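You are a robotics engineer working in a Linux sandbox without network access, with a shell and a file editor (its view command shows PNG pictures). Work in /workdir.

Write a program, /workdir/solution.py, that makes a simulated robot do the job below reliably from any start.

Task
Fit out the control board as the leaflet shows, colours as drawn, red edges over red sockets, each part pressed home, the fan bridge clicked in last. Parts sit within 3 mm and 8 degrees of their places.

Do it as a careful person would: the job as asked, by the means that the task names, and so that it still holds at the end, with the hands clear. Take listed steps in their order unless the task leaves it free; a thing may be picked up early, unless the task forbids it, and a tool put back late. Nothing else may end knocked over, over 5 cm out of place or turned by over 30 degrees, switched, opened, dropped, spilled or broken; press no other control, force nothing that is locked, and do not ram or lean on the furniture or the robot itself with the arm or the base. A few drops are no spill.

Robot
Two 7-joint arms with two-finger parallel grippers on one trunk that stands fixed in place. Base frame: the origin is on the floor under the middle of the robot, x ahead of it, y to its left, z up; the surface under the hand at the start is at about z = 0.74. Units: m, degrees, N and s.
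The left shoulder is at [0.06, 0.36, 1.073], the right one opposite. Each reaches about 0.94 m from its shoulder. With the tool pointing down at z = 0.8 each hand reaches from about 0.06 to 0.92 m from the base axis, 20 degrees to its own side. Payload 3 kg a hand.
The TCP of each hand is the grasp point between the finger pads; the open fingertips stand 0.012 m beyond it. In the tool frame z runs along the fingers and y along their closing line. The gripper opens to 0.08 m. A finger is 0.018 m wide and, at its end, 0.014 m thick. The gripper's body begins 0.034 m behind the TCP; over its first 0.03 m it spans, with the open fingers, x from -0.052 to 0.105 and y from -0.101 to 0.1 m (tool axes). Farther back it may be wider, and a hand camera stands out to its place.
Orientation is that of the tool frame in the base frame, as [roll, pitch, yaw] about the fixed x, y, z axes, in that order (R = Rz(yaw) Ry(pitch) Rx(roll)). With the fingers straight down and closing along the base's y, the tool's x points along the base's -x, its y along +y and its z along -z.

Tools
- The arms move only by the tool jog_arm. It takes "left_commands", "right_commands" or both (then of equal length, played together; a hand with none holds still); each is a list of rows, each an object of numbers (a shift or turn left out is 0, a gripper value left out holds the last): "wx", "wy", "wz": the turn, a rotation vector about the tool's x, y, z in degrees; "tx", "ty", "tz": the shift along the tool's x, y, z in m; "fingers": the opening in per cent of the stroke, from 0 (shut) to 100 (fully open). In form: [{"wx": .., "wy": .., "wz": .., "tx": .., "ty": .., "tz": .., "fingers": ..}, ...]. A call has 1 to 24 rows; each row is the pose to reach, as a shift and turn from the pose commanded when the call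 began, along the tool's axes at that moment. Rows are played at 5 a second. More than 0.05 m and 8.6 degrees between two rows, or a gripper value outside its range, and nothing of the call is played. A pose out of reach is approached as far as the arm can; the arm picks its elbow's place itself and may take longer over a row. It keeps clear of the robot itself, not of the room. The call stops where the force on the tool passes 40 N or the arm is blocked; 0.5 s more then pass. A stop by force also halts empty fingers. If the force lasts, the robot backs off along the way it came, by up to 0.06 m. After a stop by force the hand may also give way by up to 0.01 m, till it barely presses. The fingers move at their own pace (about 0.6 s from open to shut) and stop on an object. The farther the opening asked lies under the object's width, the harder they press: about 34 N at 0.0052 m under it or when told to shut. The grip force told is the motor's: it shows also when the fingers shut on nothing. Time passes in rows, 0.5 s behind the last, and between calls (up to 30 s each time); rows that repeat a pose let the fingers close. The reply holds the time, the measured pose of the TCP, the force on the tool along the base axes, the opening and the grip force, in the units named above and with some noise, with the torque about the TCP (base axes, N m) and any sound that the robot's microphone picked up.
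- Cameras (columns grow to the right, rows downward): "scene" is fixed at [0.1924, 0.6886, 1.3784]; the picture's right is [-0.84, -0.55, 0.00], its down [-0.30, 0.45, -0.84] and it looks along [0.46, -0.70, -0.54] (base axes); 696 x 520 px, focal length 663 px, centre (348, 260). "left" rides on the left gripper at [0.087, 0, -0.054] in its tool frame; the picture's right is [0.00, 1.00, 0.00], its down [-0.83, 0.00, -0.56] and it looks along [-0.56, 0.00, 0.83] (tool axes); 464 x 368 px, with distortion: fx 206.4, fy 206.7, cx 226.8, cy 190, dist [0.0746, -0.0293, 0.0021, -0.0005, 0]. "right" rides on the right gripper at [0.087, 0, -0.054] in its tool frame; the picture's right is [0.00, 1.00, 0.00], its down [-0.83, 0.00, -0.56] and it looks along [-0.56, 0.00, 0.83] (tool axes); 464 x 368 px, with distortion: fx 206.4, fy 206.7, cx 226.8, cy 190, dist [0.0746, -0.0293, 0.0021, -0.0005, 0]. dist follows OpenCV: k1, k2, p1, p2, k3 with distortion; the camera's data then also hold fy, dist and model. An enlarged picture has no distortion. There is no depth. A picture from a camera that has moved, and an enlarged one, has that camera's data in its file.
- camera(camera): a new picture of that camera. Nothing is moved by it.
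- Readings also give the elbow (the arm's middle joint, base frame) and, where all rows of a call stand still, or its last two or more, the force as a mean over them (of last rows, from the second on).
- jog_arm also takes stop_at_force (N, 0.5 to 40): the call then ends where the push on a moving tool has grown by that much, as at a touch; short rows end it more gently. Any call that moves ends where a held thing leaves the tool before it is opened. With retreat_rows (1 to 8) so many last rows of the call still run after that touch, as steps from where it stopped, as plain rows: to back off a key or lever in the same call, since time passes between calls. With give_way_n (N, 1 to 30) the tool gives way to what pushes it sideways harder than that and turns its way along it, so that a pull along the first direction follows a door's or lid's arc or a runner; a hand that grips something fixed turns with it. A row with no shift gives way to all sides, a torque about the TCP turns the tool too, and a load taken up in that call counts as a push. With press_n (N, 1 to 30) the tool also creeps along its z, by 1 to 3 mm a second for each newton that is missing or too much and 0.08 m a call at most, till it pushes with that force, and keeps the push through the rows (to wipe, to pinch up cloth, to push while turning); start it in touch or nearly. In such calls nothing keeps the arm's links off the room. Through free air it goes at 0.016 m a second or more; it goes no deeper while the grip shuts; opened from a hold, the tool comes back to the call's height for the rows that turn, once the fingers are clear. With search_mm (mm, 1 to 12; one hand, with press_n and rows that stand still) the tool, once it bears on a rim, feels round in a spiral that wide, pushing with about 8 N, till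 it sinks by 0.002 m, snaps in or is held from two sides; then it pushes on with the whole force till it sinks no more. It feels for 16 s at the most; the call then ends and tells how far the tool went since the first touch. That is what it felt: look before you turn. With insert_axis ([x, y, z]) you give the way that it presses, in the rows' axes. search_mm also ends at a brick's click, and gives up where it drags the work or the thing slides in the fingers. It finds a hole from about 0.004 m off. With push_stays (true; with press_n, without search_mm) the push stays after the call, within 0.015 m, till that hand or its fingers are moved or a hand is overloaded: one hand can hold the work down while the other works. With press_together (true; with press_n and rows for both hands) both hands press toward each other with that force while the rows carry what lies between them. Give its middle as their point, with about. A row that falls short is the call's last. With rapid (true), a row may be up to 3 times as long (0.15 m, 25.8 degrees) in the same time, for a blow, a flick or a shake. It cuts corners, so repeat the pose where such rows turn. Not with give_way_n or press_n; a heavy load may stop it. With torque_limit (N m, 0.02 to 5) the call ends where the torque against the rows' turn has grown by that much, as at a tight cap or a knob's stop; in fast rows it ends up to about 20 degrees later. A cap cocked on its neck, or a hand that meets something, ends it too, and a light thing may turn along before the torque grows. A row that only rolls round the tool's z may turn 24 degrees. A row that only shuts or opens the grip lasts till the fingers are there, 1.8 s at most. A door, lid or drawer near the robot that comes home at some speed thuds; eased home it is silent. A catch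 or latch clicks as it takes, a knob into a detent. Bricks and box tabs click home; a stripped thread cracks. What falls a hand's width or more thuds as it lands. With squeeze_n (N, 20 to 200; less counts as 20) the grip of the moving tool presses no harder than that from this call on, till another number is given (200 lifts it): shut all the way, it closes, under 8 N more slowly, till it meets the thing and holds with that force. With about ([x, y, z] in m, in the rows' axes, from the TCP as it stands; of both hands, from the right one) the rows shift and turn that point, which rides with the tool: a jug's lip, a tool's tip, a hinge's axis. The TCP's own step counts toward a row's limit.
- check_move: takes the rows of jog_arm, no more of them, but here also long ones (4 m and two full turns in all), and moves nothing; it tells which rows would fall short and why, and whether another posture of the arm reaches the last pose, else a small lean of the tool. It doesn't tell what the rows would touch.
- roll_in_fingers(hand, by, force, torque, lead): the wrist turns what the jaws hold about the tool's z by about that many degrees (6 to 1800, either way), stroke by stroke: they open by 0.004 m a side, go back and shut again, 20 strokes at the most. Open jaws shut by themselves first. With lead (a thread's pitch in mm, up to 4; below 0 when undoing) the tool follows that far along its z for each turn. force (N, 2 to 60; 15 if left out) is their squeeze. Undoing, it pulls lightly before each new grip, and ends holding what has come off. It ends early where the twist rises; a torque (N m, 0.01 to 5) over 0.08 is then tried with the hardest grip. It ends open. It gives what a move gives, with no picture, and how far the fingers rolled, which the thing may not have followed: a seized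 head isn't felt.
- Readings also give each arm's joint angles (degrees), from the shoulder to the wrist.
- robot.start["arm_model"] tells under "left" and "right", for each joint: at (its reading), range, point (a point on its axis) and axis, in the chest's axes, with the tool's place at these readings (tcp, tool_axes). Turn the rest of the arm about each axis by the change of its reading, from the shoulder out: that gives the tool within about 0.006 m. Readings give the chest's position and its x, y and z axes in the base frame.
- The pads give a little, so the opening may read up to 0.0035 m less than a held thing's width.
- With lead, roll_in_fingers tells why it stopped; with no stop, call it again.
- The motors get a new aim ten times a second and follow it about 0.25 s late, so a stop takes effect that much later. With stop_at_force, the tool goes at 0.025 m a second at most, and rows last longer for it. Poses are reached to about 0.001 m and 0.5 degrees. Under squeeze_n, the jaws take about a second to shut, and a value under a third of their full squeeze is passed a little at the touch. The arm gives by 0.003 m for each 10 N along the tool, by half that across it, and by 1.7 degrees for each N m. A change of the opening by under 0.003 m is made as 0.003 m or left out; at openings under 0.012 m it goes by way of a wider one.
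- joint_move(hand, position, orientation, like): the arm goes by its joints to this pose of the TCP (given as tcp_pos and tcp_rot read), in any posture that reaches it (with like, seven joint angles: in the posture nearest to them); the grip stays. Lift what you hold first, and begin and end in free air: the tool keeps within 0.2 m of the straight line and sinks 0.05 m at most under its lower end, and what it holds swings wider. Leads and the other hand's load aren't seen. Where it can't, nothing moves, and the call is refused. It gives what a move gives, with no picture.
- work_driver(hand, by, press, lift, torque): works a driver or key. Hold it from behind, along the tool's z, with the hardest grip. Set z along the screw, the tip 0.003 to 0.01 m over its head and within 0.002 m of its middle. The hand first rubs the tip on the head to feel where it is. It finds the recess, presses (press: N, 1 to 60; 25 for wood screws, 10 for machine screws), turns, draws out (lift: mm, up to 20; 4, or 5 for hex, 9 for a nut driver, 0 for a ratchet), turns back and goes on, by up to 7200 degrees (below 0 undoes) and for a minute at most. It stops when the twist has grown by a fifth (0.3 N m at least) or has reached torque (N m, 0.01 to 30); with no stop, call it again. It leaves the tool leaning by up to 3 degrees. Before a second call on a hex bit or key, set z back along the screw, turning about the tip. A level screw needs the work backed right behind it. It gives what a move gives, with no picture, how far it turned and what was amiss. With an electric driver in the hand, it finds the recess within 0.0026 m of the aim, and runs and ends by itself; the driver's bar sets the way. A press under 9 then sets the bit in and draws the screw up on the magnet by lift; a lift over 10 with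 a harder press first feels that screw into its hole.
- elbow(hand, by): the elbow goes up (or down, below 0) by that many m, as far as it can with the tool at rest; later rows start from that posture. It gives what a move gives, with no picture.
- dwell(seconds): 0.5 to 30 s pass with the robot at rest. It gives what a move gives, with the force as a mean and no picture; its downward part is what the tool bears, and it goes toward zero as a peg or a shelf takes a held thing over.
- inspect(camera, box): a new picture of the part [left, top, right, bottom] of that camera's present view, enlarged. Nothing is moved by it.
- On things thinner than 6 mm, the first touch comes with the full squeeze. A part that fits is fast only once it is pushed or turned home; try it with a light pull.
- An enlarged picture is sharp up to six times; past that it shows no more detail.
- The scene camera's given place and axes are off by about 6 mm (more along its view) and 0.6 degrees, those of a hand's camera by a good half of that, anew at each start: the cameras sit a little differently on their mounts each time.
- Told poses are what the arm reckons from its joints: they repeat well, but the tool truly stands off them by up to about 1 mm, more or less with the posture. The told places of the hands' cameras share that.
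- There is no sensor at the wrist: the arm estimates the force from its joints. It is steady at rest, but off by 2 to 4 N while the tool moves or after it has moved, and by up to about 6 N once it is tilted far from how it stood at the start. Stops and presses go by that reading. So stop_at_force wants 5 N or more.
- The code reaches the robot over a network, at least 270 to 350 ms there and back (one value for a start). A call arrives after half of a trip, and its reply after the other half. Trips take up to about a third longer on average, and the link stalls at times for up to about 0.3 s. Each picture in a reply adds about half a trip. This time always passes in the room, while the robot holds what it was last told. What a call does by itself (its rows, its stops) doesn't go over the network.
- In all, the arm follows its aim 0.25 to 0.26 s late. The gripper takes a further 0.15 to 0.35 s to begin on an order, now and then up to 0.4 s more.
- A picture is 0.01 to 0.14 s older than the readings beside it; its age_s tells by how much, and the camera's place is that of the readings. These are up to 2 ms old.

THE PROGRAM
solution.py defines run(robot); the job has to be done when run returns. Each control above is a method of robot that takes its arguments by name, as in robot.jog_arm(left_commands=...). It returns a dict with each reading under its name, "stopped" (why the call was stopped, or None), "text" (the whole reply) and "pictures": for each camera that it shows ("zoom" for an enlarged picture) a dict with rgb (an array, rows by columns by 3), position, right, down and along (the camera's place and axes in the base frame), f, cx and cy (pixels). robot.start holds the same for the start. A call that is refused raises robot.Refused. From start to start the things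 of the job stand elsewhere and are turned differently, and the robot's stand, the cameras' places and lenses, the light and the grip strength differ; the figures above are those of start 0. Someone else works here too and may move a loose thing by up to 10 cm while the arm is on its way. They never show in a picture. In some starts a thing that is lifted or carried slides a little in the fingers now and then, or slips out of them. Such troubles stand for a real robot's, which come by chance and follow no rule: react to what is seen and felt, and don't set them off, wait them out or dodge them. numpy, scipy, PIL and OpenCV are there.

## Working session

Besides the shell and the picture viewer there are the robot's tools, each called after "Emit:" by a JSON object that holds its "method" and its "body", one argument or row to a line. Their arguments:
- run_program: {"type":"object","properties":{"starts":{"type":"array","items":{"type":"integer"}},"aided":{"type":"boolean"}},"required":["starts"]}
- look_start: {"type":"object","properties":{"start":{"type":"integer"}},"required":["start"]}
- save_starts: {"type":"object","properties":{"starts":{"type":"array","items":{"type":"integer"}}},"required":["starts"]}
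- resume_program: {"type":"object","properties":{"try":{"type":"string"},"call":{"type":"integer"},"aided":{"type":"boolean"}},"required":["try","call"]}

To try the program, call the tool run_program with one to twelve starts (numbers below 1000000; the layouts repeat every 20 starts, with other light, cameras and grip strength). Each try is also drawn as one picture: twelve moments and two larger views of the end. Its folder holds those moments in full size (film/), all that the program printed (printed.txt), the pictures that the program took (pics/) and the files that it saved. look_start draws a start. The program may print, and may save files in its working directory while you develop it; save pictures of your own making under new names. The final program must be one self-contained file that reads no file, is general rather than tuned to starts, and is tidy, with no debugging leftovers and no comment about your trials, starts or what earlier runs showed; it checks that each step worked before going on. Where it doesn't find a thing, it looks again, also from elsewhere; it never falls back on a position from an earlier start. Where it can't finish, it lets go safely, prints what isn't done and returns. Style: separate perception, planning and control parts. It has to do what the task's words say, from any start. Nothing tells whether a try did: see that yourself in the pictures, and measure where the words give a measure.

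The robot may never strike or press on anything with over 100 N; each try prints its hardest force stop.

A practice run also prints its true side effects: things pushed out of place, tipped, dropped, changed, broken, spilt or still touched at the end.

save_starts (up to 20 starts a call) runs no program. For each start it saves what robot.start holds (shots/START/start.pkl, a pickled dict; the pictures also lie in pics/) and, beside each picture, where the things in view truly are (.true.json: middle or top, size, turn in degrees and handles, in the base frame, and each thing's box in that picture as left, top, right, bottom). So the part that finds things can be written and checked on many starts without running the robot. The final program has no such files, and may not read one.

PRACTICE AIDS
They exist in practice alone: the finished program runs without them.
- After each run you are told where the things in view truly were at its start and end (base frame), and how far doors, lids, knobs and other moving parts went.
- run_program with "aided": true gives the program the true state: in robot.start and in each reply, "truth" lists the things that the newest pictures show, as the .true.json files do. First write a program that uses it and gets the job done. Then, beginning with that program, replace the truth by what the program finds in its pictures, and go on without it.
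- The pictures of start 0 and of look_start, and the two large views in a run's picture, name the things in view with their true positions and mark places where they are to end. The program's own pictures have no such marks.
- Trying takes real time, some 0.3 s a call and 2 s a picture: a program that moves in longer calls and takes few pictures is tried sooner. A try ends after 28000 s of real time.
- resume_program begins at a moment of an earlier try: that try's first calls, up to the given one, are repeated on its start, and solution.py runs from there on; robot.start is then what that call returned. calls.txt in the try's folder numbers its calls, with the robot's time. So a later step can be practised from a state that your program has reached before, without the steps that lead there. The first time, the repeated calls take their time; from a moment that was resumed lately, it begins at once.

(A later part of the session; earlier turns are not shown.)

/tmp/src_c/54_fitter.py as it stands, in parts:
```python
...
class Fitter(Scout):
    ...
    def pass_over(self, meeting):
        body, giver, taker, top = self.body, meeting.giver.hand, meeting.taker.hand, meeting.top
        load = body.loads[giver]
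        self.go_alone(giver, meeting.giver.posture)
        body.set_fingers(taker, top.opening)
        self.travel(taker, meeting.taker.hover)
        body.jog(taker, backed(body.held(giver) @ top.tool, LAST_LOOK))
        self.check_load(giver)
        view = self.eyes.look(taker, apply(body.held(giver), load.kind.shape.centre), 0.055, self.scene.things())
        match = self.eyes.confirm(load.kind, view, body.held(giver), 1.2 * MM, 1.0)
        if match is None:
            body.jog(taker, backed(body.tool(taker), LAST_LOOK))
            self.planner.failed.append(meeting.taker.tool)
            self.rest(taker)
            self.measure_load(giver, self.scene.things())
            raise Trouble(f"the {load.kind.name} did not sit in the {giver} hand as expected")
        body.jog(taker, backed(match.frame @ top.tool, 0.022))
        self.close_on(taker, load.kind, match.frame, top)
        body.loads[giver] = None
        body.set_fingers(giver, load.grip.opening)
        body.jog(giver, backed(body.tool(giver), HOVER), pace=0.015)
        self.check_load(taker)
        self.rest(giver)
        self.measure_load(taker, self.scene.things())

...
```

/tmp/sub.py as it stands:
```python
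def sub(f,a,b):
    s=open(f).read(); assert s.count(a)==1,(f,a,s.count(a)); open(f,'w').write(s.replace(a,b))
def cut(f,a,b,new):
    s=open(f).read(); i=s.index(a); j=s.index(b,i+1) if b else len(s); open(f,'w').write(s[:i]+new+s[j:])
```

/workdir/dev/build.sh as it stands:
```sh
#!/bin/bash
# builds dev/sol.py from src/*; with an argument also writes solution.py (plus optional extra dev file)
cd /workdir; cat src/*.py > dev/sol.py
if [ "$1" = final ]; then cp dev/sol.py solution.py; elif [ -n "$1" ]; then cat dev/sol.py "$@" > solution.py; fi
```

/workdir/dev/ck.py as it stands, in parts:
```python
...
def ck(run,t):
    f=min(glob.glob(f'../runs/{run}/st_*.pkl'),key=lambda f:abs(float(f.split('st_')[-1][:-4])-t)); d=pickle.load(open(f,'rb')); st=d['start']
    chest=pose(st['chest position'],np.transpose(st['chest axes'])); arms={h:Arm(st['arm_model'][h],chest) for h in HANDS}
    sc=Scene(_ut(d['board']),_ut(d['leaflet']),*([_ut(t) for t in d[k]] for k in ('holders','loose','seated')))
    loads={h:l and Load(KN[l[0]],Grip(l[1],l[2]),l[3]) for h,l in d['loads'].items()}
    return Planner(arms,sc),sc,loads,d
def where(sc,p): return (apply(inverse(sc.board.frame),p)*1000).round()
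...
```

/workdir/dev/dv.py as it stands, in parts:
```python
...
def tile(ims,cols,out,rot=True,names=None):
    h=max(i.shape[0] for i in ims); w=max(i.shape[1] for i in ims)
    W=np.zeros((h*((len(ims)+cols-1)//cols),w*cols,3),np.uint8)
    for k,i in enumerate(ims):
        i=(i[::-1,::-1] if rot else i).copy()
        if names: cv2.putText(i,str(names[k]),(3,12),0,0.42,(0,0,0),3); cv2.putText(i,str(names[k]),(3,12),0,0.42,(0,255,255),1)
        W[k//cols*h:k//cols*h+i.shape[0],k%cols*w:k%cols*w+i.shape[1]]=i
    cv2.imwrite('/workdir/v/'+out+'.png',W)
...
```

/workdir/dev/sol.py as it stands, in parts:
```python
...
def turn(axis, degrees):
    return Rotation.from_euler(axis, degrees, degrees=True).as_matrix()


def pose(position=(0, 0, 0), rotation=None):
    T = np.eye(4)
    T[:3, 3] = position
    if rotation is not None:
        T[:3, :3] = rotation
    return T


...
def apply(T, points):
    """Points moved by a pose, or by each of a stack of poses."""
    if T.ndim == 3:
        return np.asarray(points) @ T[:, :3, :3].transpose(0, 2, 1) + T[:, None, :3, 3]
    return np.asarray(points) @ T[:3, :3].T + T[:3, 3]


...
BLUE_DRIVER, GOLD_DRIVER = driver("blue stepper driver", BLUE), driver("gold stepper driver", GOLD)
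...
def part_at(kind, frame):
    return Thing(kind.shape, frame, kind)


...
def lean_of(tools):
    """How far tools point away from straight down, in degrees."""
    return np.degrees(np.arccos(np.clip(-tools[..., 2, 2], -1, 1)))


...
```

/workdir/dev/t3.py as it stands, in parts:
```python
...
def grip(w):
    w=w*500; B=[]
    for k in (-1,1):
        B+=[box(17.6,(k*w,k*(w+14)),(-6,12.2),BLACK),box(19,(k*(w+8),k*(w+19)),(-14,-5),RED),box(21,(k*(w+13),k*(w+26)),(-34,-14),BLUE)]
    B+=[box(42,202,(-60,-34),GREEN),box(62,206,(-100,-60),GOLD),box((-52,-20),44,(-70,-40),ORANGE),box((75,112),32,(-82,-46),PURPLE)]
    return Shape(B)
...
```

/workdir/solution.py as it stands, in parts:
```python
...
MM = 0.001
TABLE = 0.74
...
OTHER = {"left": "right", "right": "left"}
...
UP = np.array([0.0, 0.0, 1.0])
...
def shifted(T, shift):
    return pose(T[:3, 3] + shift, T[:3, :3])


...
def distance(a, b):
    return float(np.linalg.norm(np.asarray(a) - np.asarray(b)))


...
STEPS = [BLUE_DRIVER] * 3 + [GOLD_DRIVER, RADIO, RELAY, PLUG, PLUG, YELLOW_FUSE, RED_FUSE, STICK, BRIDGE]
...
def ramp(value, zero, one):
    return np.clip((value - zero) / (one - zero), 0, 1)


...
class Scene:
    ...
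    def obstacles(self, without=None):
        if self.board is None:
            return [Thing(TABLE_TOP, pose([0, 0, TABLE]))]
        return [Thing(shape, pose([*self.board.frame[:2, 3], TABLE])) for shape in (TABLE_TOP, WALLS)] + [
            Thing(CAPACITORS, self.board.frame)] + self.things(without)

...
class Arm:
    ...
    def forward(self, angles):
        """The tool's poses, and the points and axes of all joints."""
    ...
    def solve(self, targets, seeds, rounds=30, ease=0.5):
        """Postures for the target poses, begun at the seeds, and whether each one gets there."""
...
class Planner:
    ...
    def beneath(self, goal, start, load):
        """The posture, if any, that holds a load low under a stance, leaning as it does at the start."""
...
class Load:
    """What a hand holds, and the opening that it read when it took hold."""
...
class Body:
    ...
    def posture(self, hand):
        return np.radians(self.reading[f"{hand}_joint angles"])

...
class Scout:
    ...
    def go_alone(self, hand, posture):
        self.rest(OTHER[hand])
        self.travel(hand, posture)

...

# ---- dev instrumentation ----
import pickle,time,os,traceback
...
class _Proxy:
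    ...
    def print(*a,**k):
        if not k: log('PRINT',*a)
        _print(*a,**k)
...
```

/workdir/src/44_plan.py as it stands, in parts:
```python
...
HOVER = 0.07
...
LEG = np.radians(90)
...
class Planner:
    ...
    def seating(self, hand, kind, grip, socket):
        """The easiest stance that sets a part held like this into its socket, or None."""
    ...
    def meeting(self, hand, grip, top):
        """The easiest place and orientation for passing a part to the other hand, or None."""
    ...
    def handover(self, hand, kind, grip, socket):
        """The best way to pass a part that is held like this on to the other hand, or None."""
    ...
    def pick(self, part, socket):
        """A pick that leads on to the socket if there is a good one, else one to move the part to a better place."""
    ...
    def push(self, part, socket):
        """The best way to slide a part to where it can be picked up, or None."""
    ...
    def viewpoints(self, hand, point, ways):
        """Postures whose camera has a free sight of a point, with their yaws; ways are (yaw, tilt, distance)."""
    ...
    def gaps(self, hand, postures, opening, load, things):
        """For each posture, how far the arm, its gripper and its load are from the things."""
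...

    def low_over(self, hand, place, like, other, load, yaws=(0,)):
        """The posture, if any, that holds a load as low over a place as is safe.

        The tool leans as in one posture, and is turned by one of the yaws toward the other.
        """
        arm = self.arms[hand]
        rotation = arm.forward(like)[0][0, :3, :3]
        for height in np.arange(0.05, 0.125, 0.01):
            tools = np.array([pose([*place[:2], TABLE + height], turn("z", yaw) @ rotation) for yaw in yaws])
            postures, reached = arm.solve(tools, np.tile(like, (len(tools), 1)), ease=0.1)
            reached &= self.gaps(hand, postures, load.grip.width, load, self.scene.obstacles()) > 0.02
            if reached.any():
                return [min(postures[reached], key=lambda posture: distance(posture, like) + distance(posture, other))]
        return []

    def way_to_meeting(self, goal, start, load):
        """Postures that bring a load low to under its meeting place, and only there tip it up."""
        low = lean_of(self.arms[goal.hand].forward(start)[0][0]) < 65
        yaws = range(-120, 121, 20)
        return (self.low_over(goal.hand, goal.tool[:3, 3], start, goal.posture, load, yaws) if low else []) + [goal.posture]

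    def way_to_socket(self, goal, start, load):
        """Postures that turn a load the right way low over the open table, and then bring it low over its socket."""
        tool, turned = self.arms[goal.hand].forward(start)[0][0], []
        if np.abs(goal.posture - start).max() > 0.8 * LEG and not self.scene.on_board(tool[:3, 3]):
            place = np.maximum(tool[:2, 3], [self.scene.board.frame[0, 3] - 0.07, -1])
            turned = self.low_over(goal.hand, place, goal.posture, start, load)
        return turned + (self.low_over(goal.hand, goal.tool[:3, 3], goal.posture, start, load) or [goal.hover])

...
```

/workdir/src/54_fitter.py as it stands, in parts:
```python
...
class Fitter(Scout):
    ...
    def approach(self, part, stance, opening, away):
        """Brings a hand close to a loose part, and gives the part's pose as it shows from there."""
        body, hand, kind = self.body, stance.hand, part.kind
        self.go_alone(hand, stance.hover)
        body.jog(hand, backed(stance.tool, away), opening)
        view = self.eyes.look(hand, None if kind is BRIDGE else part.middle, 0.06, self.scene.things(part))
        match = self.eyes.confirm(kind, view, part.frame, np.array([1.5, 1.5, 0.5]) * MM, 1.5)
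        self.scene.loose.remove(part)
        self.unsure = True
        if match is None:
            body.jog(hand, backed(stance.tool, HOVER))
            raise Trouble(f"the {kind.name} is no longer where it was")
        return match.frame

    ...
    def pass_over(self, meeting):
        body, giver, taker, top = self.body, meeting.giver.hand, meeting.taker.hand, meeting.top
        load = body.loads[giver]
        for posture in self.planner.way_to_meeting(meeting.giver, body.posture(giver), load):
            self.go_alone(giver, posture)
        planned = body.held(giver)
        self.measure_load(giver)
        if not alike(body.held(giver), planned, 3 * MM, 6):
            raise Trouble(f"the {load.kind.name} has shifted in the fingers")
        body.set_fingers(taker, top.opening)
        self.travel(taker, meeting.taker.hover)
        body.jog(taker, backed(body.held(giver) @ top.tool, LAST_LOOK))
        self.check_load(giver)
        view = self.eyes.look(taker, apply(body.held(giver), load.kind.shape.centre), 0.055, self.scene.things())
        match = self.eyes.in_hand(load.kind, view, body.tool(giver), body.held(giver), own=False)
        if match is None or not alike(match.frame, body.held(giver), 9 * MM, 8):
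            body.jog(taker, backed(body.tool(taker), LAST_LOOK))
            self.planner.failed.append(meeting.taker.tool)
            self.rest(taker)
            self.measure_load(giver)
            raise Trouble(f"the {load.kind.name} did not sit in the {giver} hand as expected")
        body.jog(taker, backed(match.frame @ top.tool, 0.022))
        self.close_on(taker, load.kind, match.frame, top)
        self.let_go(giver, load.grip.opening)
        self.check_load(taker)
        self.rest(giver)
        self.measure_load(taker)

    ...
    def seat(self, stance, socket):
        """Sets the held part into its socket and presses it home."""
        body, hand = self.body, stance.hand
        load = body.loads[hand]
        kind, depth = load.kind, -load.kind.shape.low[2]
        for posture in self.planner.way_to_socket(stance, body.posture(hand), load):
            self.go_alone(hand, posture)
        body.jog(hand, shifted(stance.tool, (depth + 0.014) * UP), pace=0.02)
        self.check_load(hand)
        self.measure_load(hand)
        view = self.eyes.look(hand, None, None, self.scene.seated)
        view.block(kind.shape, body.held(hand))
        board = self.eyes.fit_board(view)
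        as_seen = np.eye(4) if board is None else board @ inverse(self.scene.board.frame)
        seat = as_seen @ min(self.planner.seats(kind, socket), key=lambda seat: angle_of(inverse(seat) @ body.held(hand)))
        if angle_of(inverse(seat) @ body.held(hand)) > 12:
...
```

```bash
cd /workdir && cp src/44_plan.py /tmp/44_a.py && grep -n "def ramp" -A4 src/*.py && python - <<'E'
import sys; sys.path.insert(0,'/tmp')
from sub import *
f='src/44_plan.py'
cut(f,"    def low_over(self",None,'''    def low_over(self, stance, load):
        """The posture that holds a load as low over a stance as is safe."""
        tools = np.array([shifted(stance.tool, rise * UP) for rise in np.arange(0.03, HOVER, 0.01)])
        postures, reached = self.arms[stance.hand].solve(tools, np.tile(stance.posture, (len(tools), 1)), 14, 0.1)
        reached &= self.gaps(stance.hand, postures, load.grip.width, load, self.scene.obstacles()) > 0.02
        return next(iter(postures[reached]), stance.hover)

    def level_ways(self, hand, start, goal, heights, nearest, pivots):
        """Lists of stops that take the tool along a straight line, raised to a height and kept between two values of x.

        The tool turns at the pivot: at the line's start (0), at its end (1) or all along it (None).
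        """
        arm, seeds, lines = self.arms[hand], [], []
        ends, middle = arm.forward([start, goal])[0][:, :3, 3], self.scene.board.frame[0, 3] if self.scene.board else 0.6
        turns, steps = int(np.abs(goal - start).max() / (0.8 * LEG)) + 1, int(distance(*ends) / 0.18) + 1
        for height, farthest, pivot in itertools.product(heights, (1, 0, -0.05, -0.1), pivots):
            turned = gone = np.linspace(0, 1, max(turns, steps) + 1)
            if pivot is not None:
                n = np.arange(turns + steps + 1)
                turned, gone = np.clip([(n - pivot * steps) / turns, (n - (1 - pivot) * turns) / steps], 0, 1)
            seeds.append(start + np.outer(turned, goal - start))
            lines.append(np.clip(ends[0] + np.outer(gone, ends[1] - ends[0]),
                                 [middle + nearest, -1, TABLE + height], [middle + farthest, 1, 2]))
        tools = arm.forward(np.concatenate(seeds))[0]
        tools[:, :3, 3] = np.concatenate(lines)
        solved = arm.solve(tools, np.concatenate(seeds), 20, 0.1)
        for line, postures, reached in zip(lines, *(np.split(some, np.cumsum(list(map(len, lines)))) for some in solved)):
            reached[[0, -1]] &= np.linalg.norm(line[[0, -1]] - ends, axis=1) > 0.01
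            yield list(postures[reached])

    def hazard(self, hand, postures):
        """What a way puts at stake: a load that falls goes far from high up, and may be lost near the table's edge."""
        places = self.arms[hand].forward(postures)[0][:, :3, 3]
        places, lengths = (places[1:] + places[:-1]) / 2, 0.85 + np.abs(np.diff(postures, axis=0)).max(1)
        edge = ramp(self.scene.board.frame[0, 3] - places[:, 0], 0.04, 0.16)
        return lengths @ ((places[:, 2] - TABLE) ** 1.5 * (1 + 3 * edge + list(map(self.scene.on_board, places))))

    def ways(self, hand, start, goal, load):
        """Lists of stops between two postures, in the order in which they are worth trying."""
        if load:
            ways = self.level_ways(hand, start, goal, (0.05, 0.065, 0.08, 0.095, 0.11, 0.13, 0.15), -0.1, (None, 0, 1))
            yield from sorted(ways, key=lambda stops: self.hazard(hand, [start] + stops + [goal]))
        else:
            yield []
        yield from self.level_ways(hand, start, goal, (0.2, 0.28, 0.36), -0.1 if load else -1, (None,))
        yield [self.rests[hand]]

    def routes(self, hand, start, goal, opening, load, others):
        """Lists of postures that lead from start to goal well clear of everything."""
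        arm, things = self.arms[hand], self.scene.obstacles() + others
        ends, places = self.gaps(hand, np.array([start, goal]), opening, load, things), arm.forward([start, goal])[0][:, :3, 3]

        def clear(path):
            allowed = ends - 3 * MM + 0.12 * np.linalg.norm(arm.forward(path)[0][:, None, :3, 3] - places, axis=2)
            return (self.gaps(hand, path, opening, load, things) >= np.minimum(allowed.min(1), 0.022)).all()

        for stops in self.ways(hand, start, goal, load):
            legs = list(zip([start] + stops, stops + [goal]))
            path = np.concatenate([np.linspace(a, b, int(np.abs(b - a).max() / 0.07) + 6) for a, b in legs])
            if clear(path[3::7]) and clear(path):
                yield [stop for a, b in legs for stop in np.linspace(a, b, int(np.abs(b - a).max() / LEG) + 2)[1:]]
''')
f='src/54_fitter.py'
sub(f,"""        for posture in self.planner.way_to_meeting(meeting.giver, body.posture(giver), load):
            self.go_alone(giver, posture)
""","""        self.go_alone(giver, meeting.giver.posture)
""")
sub(f,"""        for posture in self.planner.way_to_socket(stance, body.posture(hand), load):
            self.go_alone(hand, posture)
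""","""        self.go_alone(hand, self.planner.low_over(stance, load))
""")
E
dev/build.sh; cp runs/029_start60/solution.py /tmp/old_full.py; python - <<'E'
s=open('/tmp/old_full.py').read(); open('/workdir/dev/old29.py','w').write(s[:s.index('# ---- dev instrumentation')])
E
cat > dev/t40.py <<'E'
from ck import *
import sys,time,re,old29
def sim(pl,npl,hand,start,goals,load):
    out=[]; arm=pl.arms[hand]; others=pl.resting[OTHER[hand]]; P=[start]; t0=time.process_time()
    for g in goals:
        r=next(pl.routes(hand,P[-1],g,load.grip.width,load,others),None)
        if r is None: out.append('NOWAY'); break
        for p in r:
            out.append('%s/%.0f'%(where(pl.scene,arm.forward(p)[0][0,:3,3]).astype(int).tolist(),np.degrees(np.abs(p-P[-1]).max()))); P.append(p)
    return ' '.join(out).replace(', ',','),(1.1+1.3*np.abs(np.diff(P,axis=0)).max(1)).sum(),npl.hazard(hand,P)*1000,time.process_time()-t0
S=np.zeros((2,2,3))
def cmp(k,pl,op,hand,start,og,ng,load,tag):
    o=sim(op,pl,hand,start,og,load); n=sim(pl,pl,hand,start,ng,load); S[k]+=[o[1:],n[1:]]
    print(tag,where(sc,pl.arms[hand].forward(start)[0][0,:3,3]).astype(int).tolist(),'old T%.1f H%.0f c%.1f'%o[1:],'new T%.1f H%.0f c%.1f'%n[1:],n[0])
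for run in sys.argv[1:]:
    for f in sorted(glob.glob(f'../runs/{run}/st_*.pkl')):
        t=float(f.split('st_')[-1][:-4]); pl,sc,loads,d=ck(run,t)
        if len(sc.seated)>=12: continue
        kind,socket=STEPS[len(sc.seated)],d['sockets'][len(sc.seated)]
        if any(loads.values()) or d['unsure']: continue
        parts=[p for p in sc.loose if p.kind is kind]
        if not parts: continue
        part=parts[0]; pick=pl.pick(part,socket)
        if not pick: continue
        op=old29.Planner(pl.arms,sc)
        sc.loose.remove(part); hand=pick.stance.hand; load=Load(kind,pick.grip,pick.grip.width); arm=pl.arms[hand]
        start=arm.solve(shifted(pick.stance.tool,0.04*UP)[None],[pick.stance.posture],14,0.1)[0][0]
        st=pl.seating(hand,kind,pick.grip,socket)
        if not st:
            m=pl.handover(hand,kind,pick.grip,socket)
            if not m: continue
            cmp(0,pl,op,hand,start,op.beneath(m.giver,start,load)+[m.giver.posture],[m.giver.posture],load,'M '+kind.name[:5])
            hand,start,load=m.taker.hand,m.taker.posture,Load(kind,m.top,m.top.width); st=pl.seating(hand,kind,m.top,socket)
        cmp(1,pl,op,hand,start,[st.hover],[pl.low_over(st,load)],load,'S '+kind.name[:5])
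print(S.reshape(2,-1))
E
cd dev && export OMP_NUM_THREADS=1 && (python t40.py 029_start71 > /tmp/a.txt 2>&1 & python t40.py 029_start47 > /tmp/b.txt 2>&1; wait); cat /tmp/a.txt /tmp/b.txt | cut -c1-220
```

```text
src/20_view.py:6:def ramp(value, zero, one):
src/20_view.py-7-    return np.clip((value - zero) / (one - zero), 0, 1)
src/20_view.py-8-
src/20_view.py-9-
src/20_view.py-10-def colour_maps(rgb):
M blue  [-203, -39, 68] old T3.9 H65 c0.1 new T3.5 H75 c0.2 [-203,-39,95]/3 [-180,45,97]/55
S blue  [-207, 32, 104] old T4.5 H197 c0.0 new T7.2 H221 c0.3 [-207,0,104]/6 [-111,0,91]/55 [-16,0,79]/53 [-16,40,79]/11
M blue  [-207, -43, 67] old T7.0 H217 c0.4 new T5.0 H160 c0.4 [-207,-43,130]/6 [-183,37,130]/63 [-183,37,102]/5
S blue  [-203, 46, 101] old T4.1 H169 c0.0 new T7.0 H201 c0.2 [-203,0,101]/13 [-78,0,88]/47 [48,0,74]/44 [48,40,74]/13
M gold  [-9, -114, 58] old T12.6 H332 c0.6 new T10.2 H254 c0.3 [-9,-100,65]/2 [-96,-38,75]/23 [-184,37,93]/41 [-184,37,93]/74 [-184,37,93]/66
S gold  [-204, 46, 105] old T4.0 H173 c0.0 new T6.9 H209 c0.2 [-204,0,105]/12 [-94,0,91]/45 [16,0,77]/42 [16,40,77]/12
M gold  [-299, 121, 58] old T11.4 H139 c0.1 new T8.0 H134 c0.2 [-299,121,80]/2 [-264,93,80]/47 [-230,64,80]/54 [-196,35,73]/57
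S gold  [-173, 40, 83] old T4.2 H165 c0.0 new T6.6 H260 c0.4 [-173,40,110]/5 [-78,40,110]/43 [16,40,110]/46 [16,40,77]/3
S radio [39, -146, 66] old T5.1 H218 c0.0 new T5.0 H194 c0.2 [39,-100,80]/8 [40,-75,80]/33 [40,-4,75]/36
M relay [-236, 102, 56] old T12.5 H160 c0.2 new T12.6 H169 c0.2 [-236,0,56]/26 [-225,0,62]/54 [-214,0,67]/60 [-204,0,73]/59 [-193,0,78]/58 [-193,40,78]/8
S relay [-170, 40, 90] old T2.4 H65 c0.0 new T4.3 H89 c0.2 [-170,40,90]/56 [-62,-2,86]/37
M termi [-191, -135, 55] old T6.8 H97 c0.1 new T5.5 H109 c0.1 [-191,-100,55]/6 [-193,-48,63]/49 [-195,40,71]/40
S termi [-173, 40, 82] old T11.8 H649 c0.3 new T9.5 H310 c0.4 [-173,-50,95]/19 [-140,-50,95]/65 [-108,-50,95]/69 [-76,-52,88]/70
M termi [-191, -135, 55] old T6.8 H97 c0.1 new T5.5 H109 c0.1 [-191,-100,55]/6 [-193,-48,63]/49 [-195,40,71]/40
S termi [-173, 40, 82] old T10.6 H437 c0.2 new T10.6 H387 c0.4 [-173,-50,95]/19 [-139,-50,95]/49 [-105,-50,95]/51 [-72,-50,95]/53 [-38,-52,88]/54
[[  61.   1107.87    1.49   50.22 1009.93    1.54]
 [  46.69 2071.69    0.78   57.25 1870.59    2.29]]
M blue  [320, 1, 62] old T11.3 H249 c0.3 new T7.8 H193 c0.3 [320,0,80]/3 [153,0,80]/32 [-13,0,80]/34 [-179,0,80]/23 [-179,40,77]/7
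S blue  [-205, 40, 85] old T7.2 H285 c0.1 new T7.2 H194 c0.3 [-205,0,85]/6 [-111,0,81]/55 [-16,0,80]/56 [-16,40,77]/7
M blue  [-56, -128, 58] old T9.3 H160 c0.2 new T5.7 H116 c0.2 [-56,-100,58]/4 [-126,-44,66]/50 [-195,40,75]/50
S blue  [-170, 40, 79] old T7.7 H321 c0.2 new T7.3 H232 c0.4 [-170,0,95]/7 [-93,0,95]/60 [-16,0,95]/51 [-16,40,77]/7
M blue  [-58, -134, 58] old T12.8 H331 c0.5 new T9.2 H221 c0.3 [-58,-100,58]/6 [-122,-46,77]/15 [-186,43,97]/23 [-186,43,97]/40 [-186,43,97]/78
S blue  [-201, 51, 100] old T6.7 H272 c0.1 new T6.7 H194 c0.3 [-201,0,100]/11 [-76,0,87]/44 [48,0,80]/37 [48,40,74]/8
M gold  [-352, 40, 58] old T6.7 H86 c0.1 new T2.7 H36 c0.1 [-195,40,75]/71
S gold  [-170, 40, 79] old T7.6 H321 c0.2 new T7.2 H232 c0.4 [-170,0,95]/7 [-77,0,95]/59 [16,0,95]/51 [16,40,77]/7
S radio [108, -139, 67] old T7.5 H993 c1.9 new T8.4 H316 c0.2 [108,-100,80]/6 [85,-95,80]/55 [63,-51,80]/58 [40,-7,76]/59
M relay [41, -157, 56] old T7.7 H155 c0.2 new T4.8 H148 c0.2 [41,-100,80]/6 [-75,-59,80]/32 [-190,40,79]/29
S relay [-164, 40, 82] old T4.6 H185 c0.0 new T6.3 H115 c0.1 [-164,40,82]/62 [-164,40,82]/49 [-62,-2,86]/20
M termi [79, -101, 63] old T11.6 H728 c1.7 new T9.9 H323 c0.7 [-62,-100,68]/28 [-202,-100,72]/21 [-202,-100,72]/56 [-202,-100,72]/66 [-202,40,72]/21
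S termi [-178, 40, 88] old T5.0 H129 c0.0 new T5.1 H102 c0.1 [-127,-6,88]/61 [-76,-52,88]/66
M termi [-267, 127, 58] old T11.0 H135 c0.2 new T3.9 H50 c0.1 [-234,84,65]/35 [-201,40,72]/39
S termi [-170, 40, 78] old T8.5 H341 c0.5 new T10.9 H389 c0.7 [-170,-50,110]/15 [-170,-50,110]/44 [-170,-50,110]/49 [-170,-50,110]/60 [-38,-52,110]/17 [-38,-52,88]/4
S yello [183, -98, 71] old T1.5 H61 c0.0 new T1.6 H45 c0.1 [42,-49,75]/23
S red f [235, -41, 70] old T3.0 H114 c0.0 new T5.4 H185 c0.3 [235,-41,95]/5 [120,-45,95]/18 [4,-49,95]/18 [4,-49,75]/4
S firmw [287, -97, 75] old T3.0 H106 c0.0 new T3.0 H86 c0.1 [184,-64,82]/20 [81,-30,89]/16
S fan b [202, 56, 77] old T5.3 H221 c0.2 new T5.0 H194 c0.3 [202,56,110]/5 [101,48,110]/10 [0,40,110]/9 [0,40,86]/3
[[  70.35 1844.75    3.19   43.88 1085.96    1.91]
 [  67.6  3349.26    3.36   74.14 2283.57    3.21]]
```

```bash
cd /workdir/dev && python - <<'E'
s=open('t40.py').read()
s=s.replace("        cmp(1,pl,op,hand,start,[st.hover],[pl.low_over(st,load)],load,'S '+kind.name[:5])","""        a=sim(op,pl,hand,start,[st.hover],load); b=sim(pl,pl,hand,start,[st.hover],load); c=sim(pl,pl,hand,start,[pl.low_over(st,load)],load)
        h5=pl.arms[hand].solve(shifted(st.tool,0.052*UP)[None],[st.posture],14,0.1)[0][0]; e=sim(pl,pl,hand,start,[h5],load)
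        R.append([a[1],a[2],b[1],b[2],c[1],c[2],e[1],e[2],min(b[2],c[2])])""").replace("S=np.zeros","R=[];S=np.zeros").replace("print(S.reshape(2,-1))","print(np.mean(R,0))").replace("            cmp(0,","            0 and cmp(0,")
open('t41.py','w').write(s)
E
export OMP_NUM_THREADS=1; (python t41.py 029_start71 029_start42 029_start48 > /tmp/a.txt 2>&1 & python t41.py 029_start47 029_start55 > /tmp/b.txt 2>&1; wait); cat /tmp/a.txt /tmp/b.txt | cut -c1-220
```

```text
[  5.35 226.31   5.91 203.81   6.9  222.77   5.92 199.03 192.64]
[  5.09 230.54   5.22 190.51   6.41 210.14   5.66 193.13 174.85]
```

```bash
cd /workdir && python - <<'E'
import sys; sys.path.insert(0,'/tmp')
from sub import *
cut('src/44_plan.py',"    def low_over(self","    def level_ways","")
sub('src/54_fitter.py',"self.go_alone(hand, self.planner.low_over(stance, load))","self.go_alone(hand, stance.hover)")
E
dev/build.sh; cd dev; cat > t42.py <<'E'
from ck import *
pl,sc,loads,d=ck('029_start60',723.8)
old=[p for p in sc.loose if p.kind is GOLD_DRIVER][0]; sc.loose.remove(old); socket=d['sockets'][3]
print('leaflet',where(sc,sc.leaflet.frame[:3,3]),where(sc,apply(sc.leaflet.frame,[-0.212,0,0])),where(sc,apply(sc.leaflet.frame,[0.212,0,0])))
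for xy in ((0.876,0.178),(0.87,0.193),(0.85,0.15)):
  for yaw in (0,70,140,250):
    F=pose([0,0,0],turn('z',yaw)@old.frame[:3,:3]); F[:3,3]=np.r_[xy,old.middle[2]]-apply(F,old.shape.centre)
    p=part_at(GOLD_DRIVER,F); sc.loose.append(p); t=time.time()
    k=pl.pick(p,socket); q=None if k and k.merit>-1.9 else pl.push(p,socket)
    print(where(sc,p.middle),yaw,k and '%s lean %.0f m%.2f'%(k.stance.hand,lean_of(k.stance.tool),k.merit),q and (q.shift.round(3),round(q.merit,2)),'%.0fs'%(time.time()-t))
    sc.loose.remove(p)
for yaw in (-35,-70,-90,-110,-130):
  print(yaw,[len(pl.viewpoints('left',np.array([0.876,0.178,0.752]),[(yaw,tilt,away)])) for tilt,away in ((0,.17),(15,.2),(-10,.25),(-20,0.2),(-20,0.3))])
E
OMP_NUM_THREADS=1 python t42.py
```

```text
leaflet [-35. 107.   0.] [-246.  122.    0.] [177.  93.   0.]
[-228.  192.    9.] 0 None None 35s
[-228.  192.    9.] 70 None None 33s
[-228.  192.    9.] 140 None None 34s
[-228.  192.    9.] 250 None None 21s
[-243.  186.    9.] 0 None None 27s
[-243.  186.    9.] 70 None (array([-0.  , -0.02,  0.  ]), np.float64(-5.8)) 28s
[-243.  186.    9.] 140 None (array([-0.  , -0.02,  0.  ]), np.float64(-5.8)) 27s
[-243.  186.    9.] 250 None (array([-0.  , -0.02,  0.  ]), np.float64(-5.8)) 23s
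[-200.  166.    9.] 0 None None 16s
[-200.  166.    9.] 70 None None 17s
[-200.  166.    9.] 140 None None 16s
[-200.  166.    9.] 250 None None 16s
-35 [0, 0, 1, 1, 1]
-70 [0, 0, 1, 1, 1]
-90 [0, 0, 0, 0, 0]
-110 [0, 0, 0, 0, 0]
-130 [0, 0, 0, 0, 0]
```

```bash
cd /workdir && dev/build.sh dev/dbg.py && python -c "import ast;ast.parse(open('solution.py').read())"
```

```text
(no output)
```

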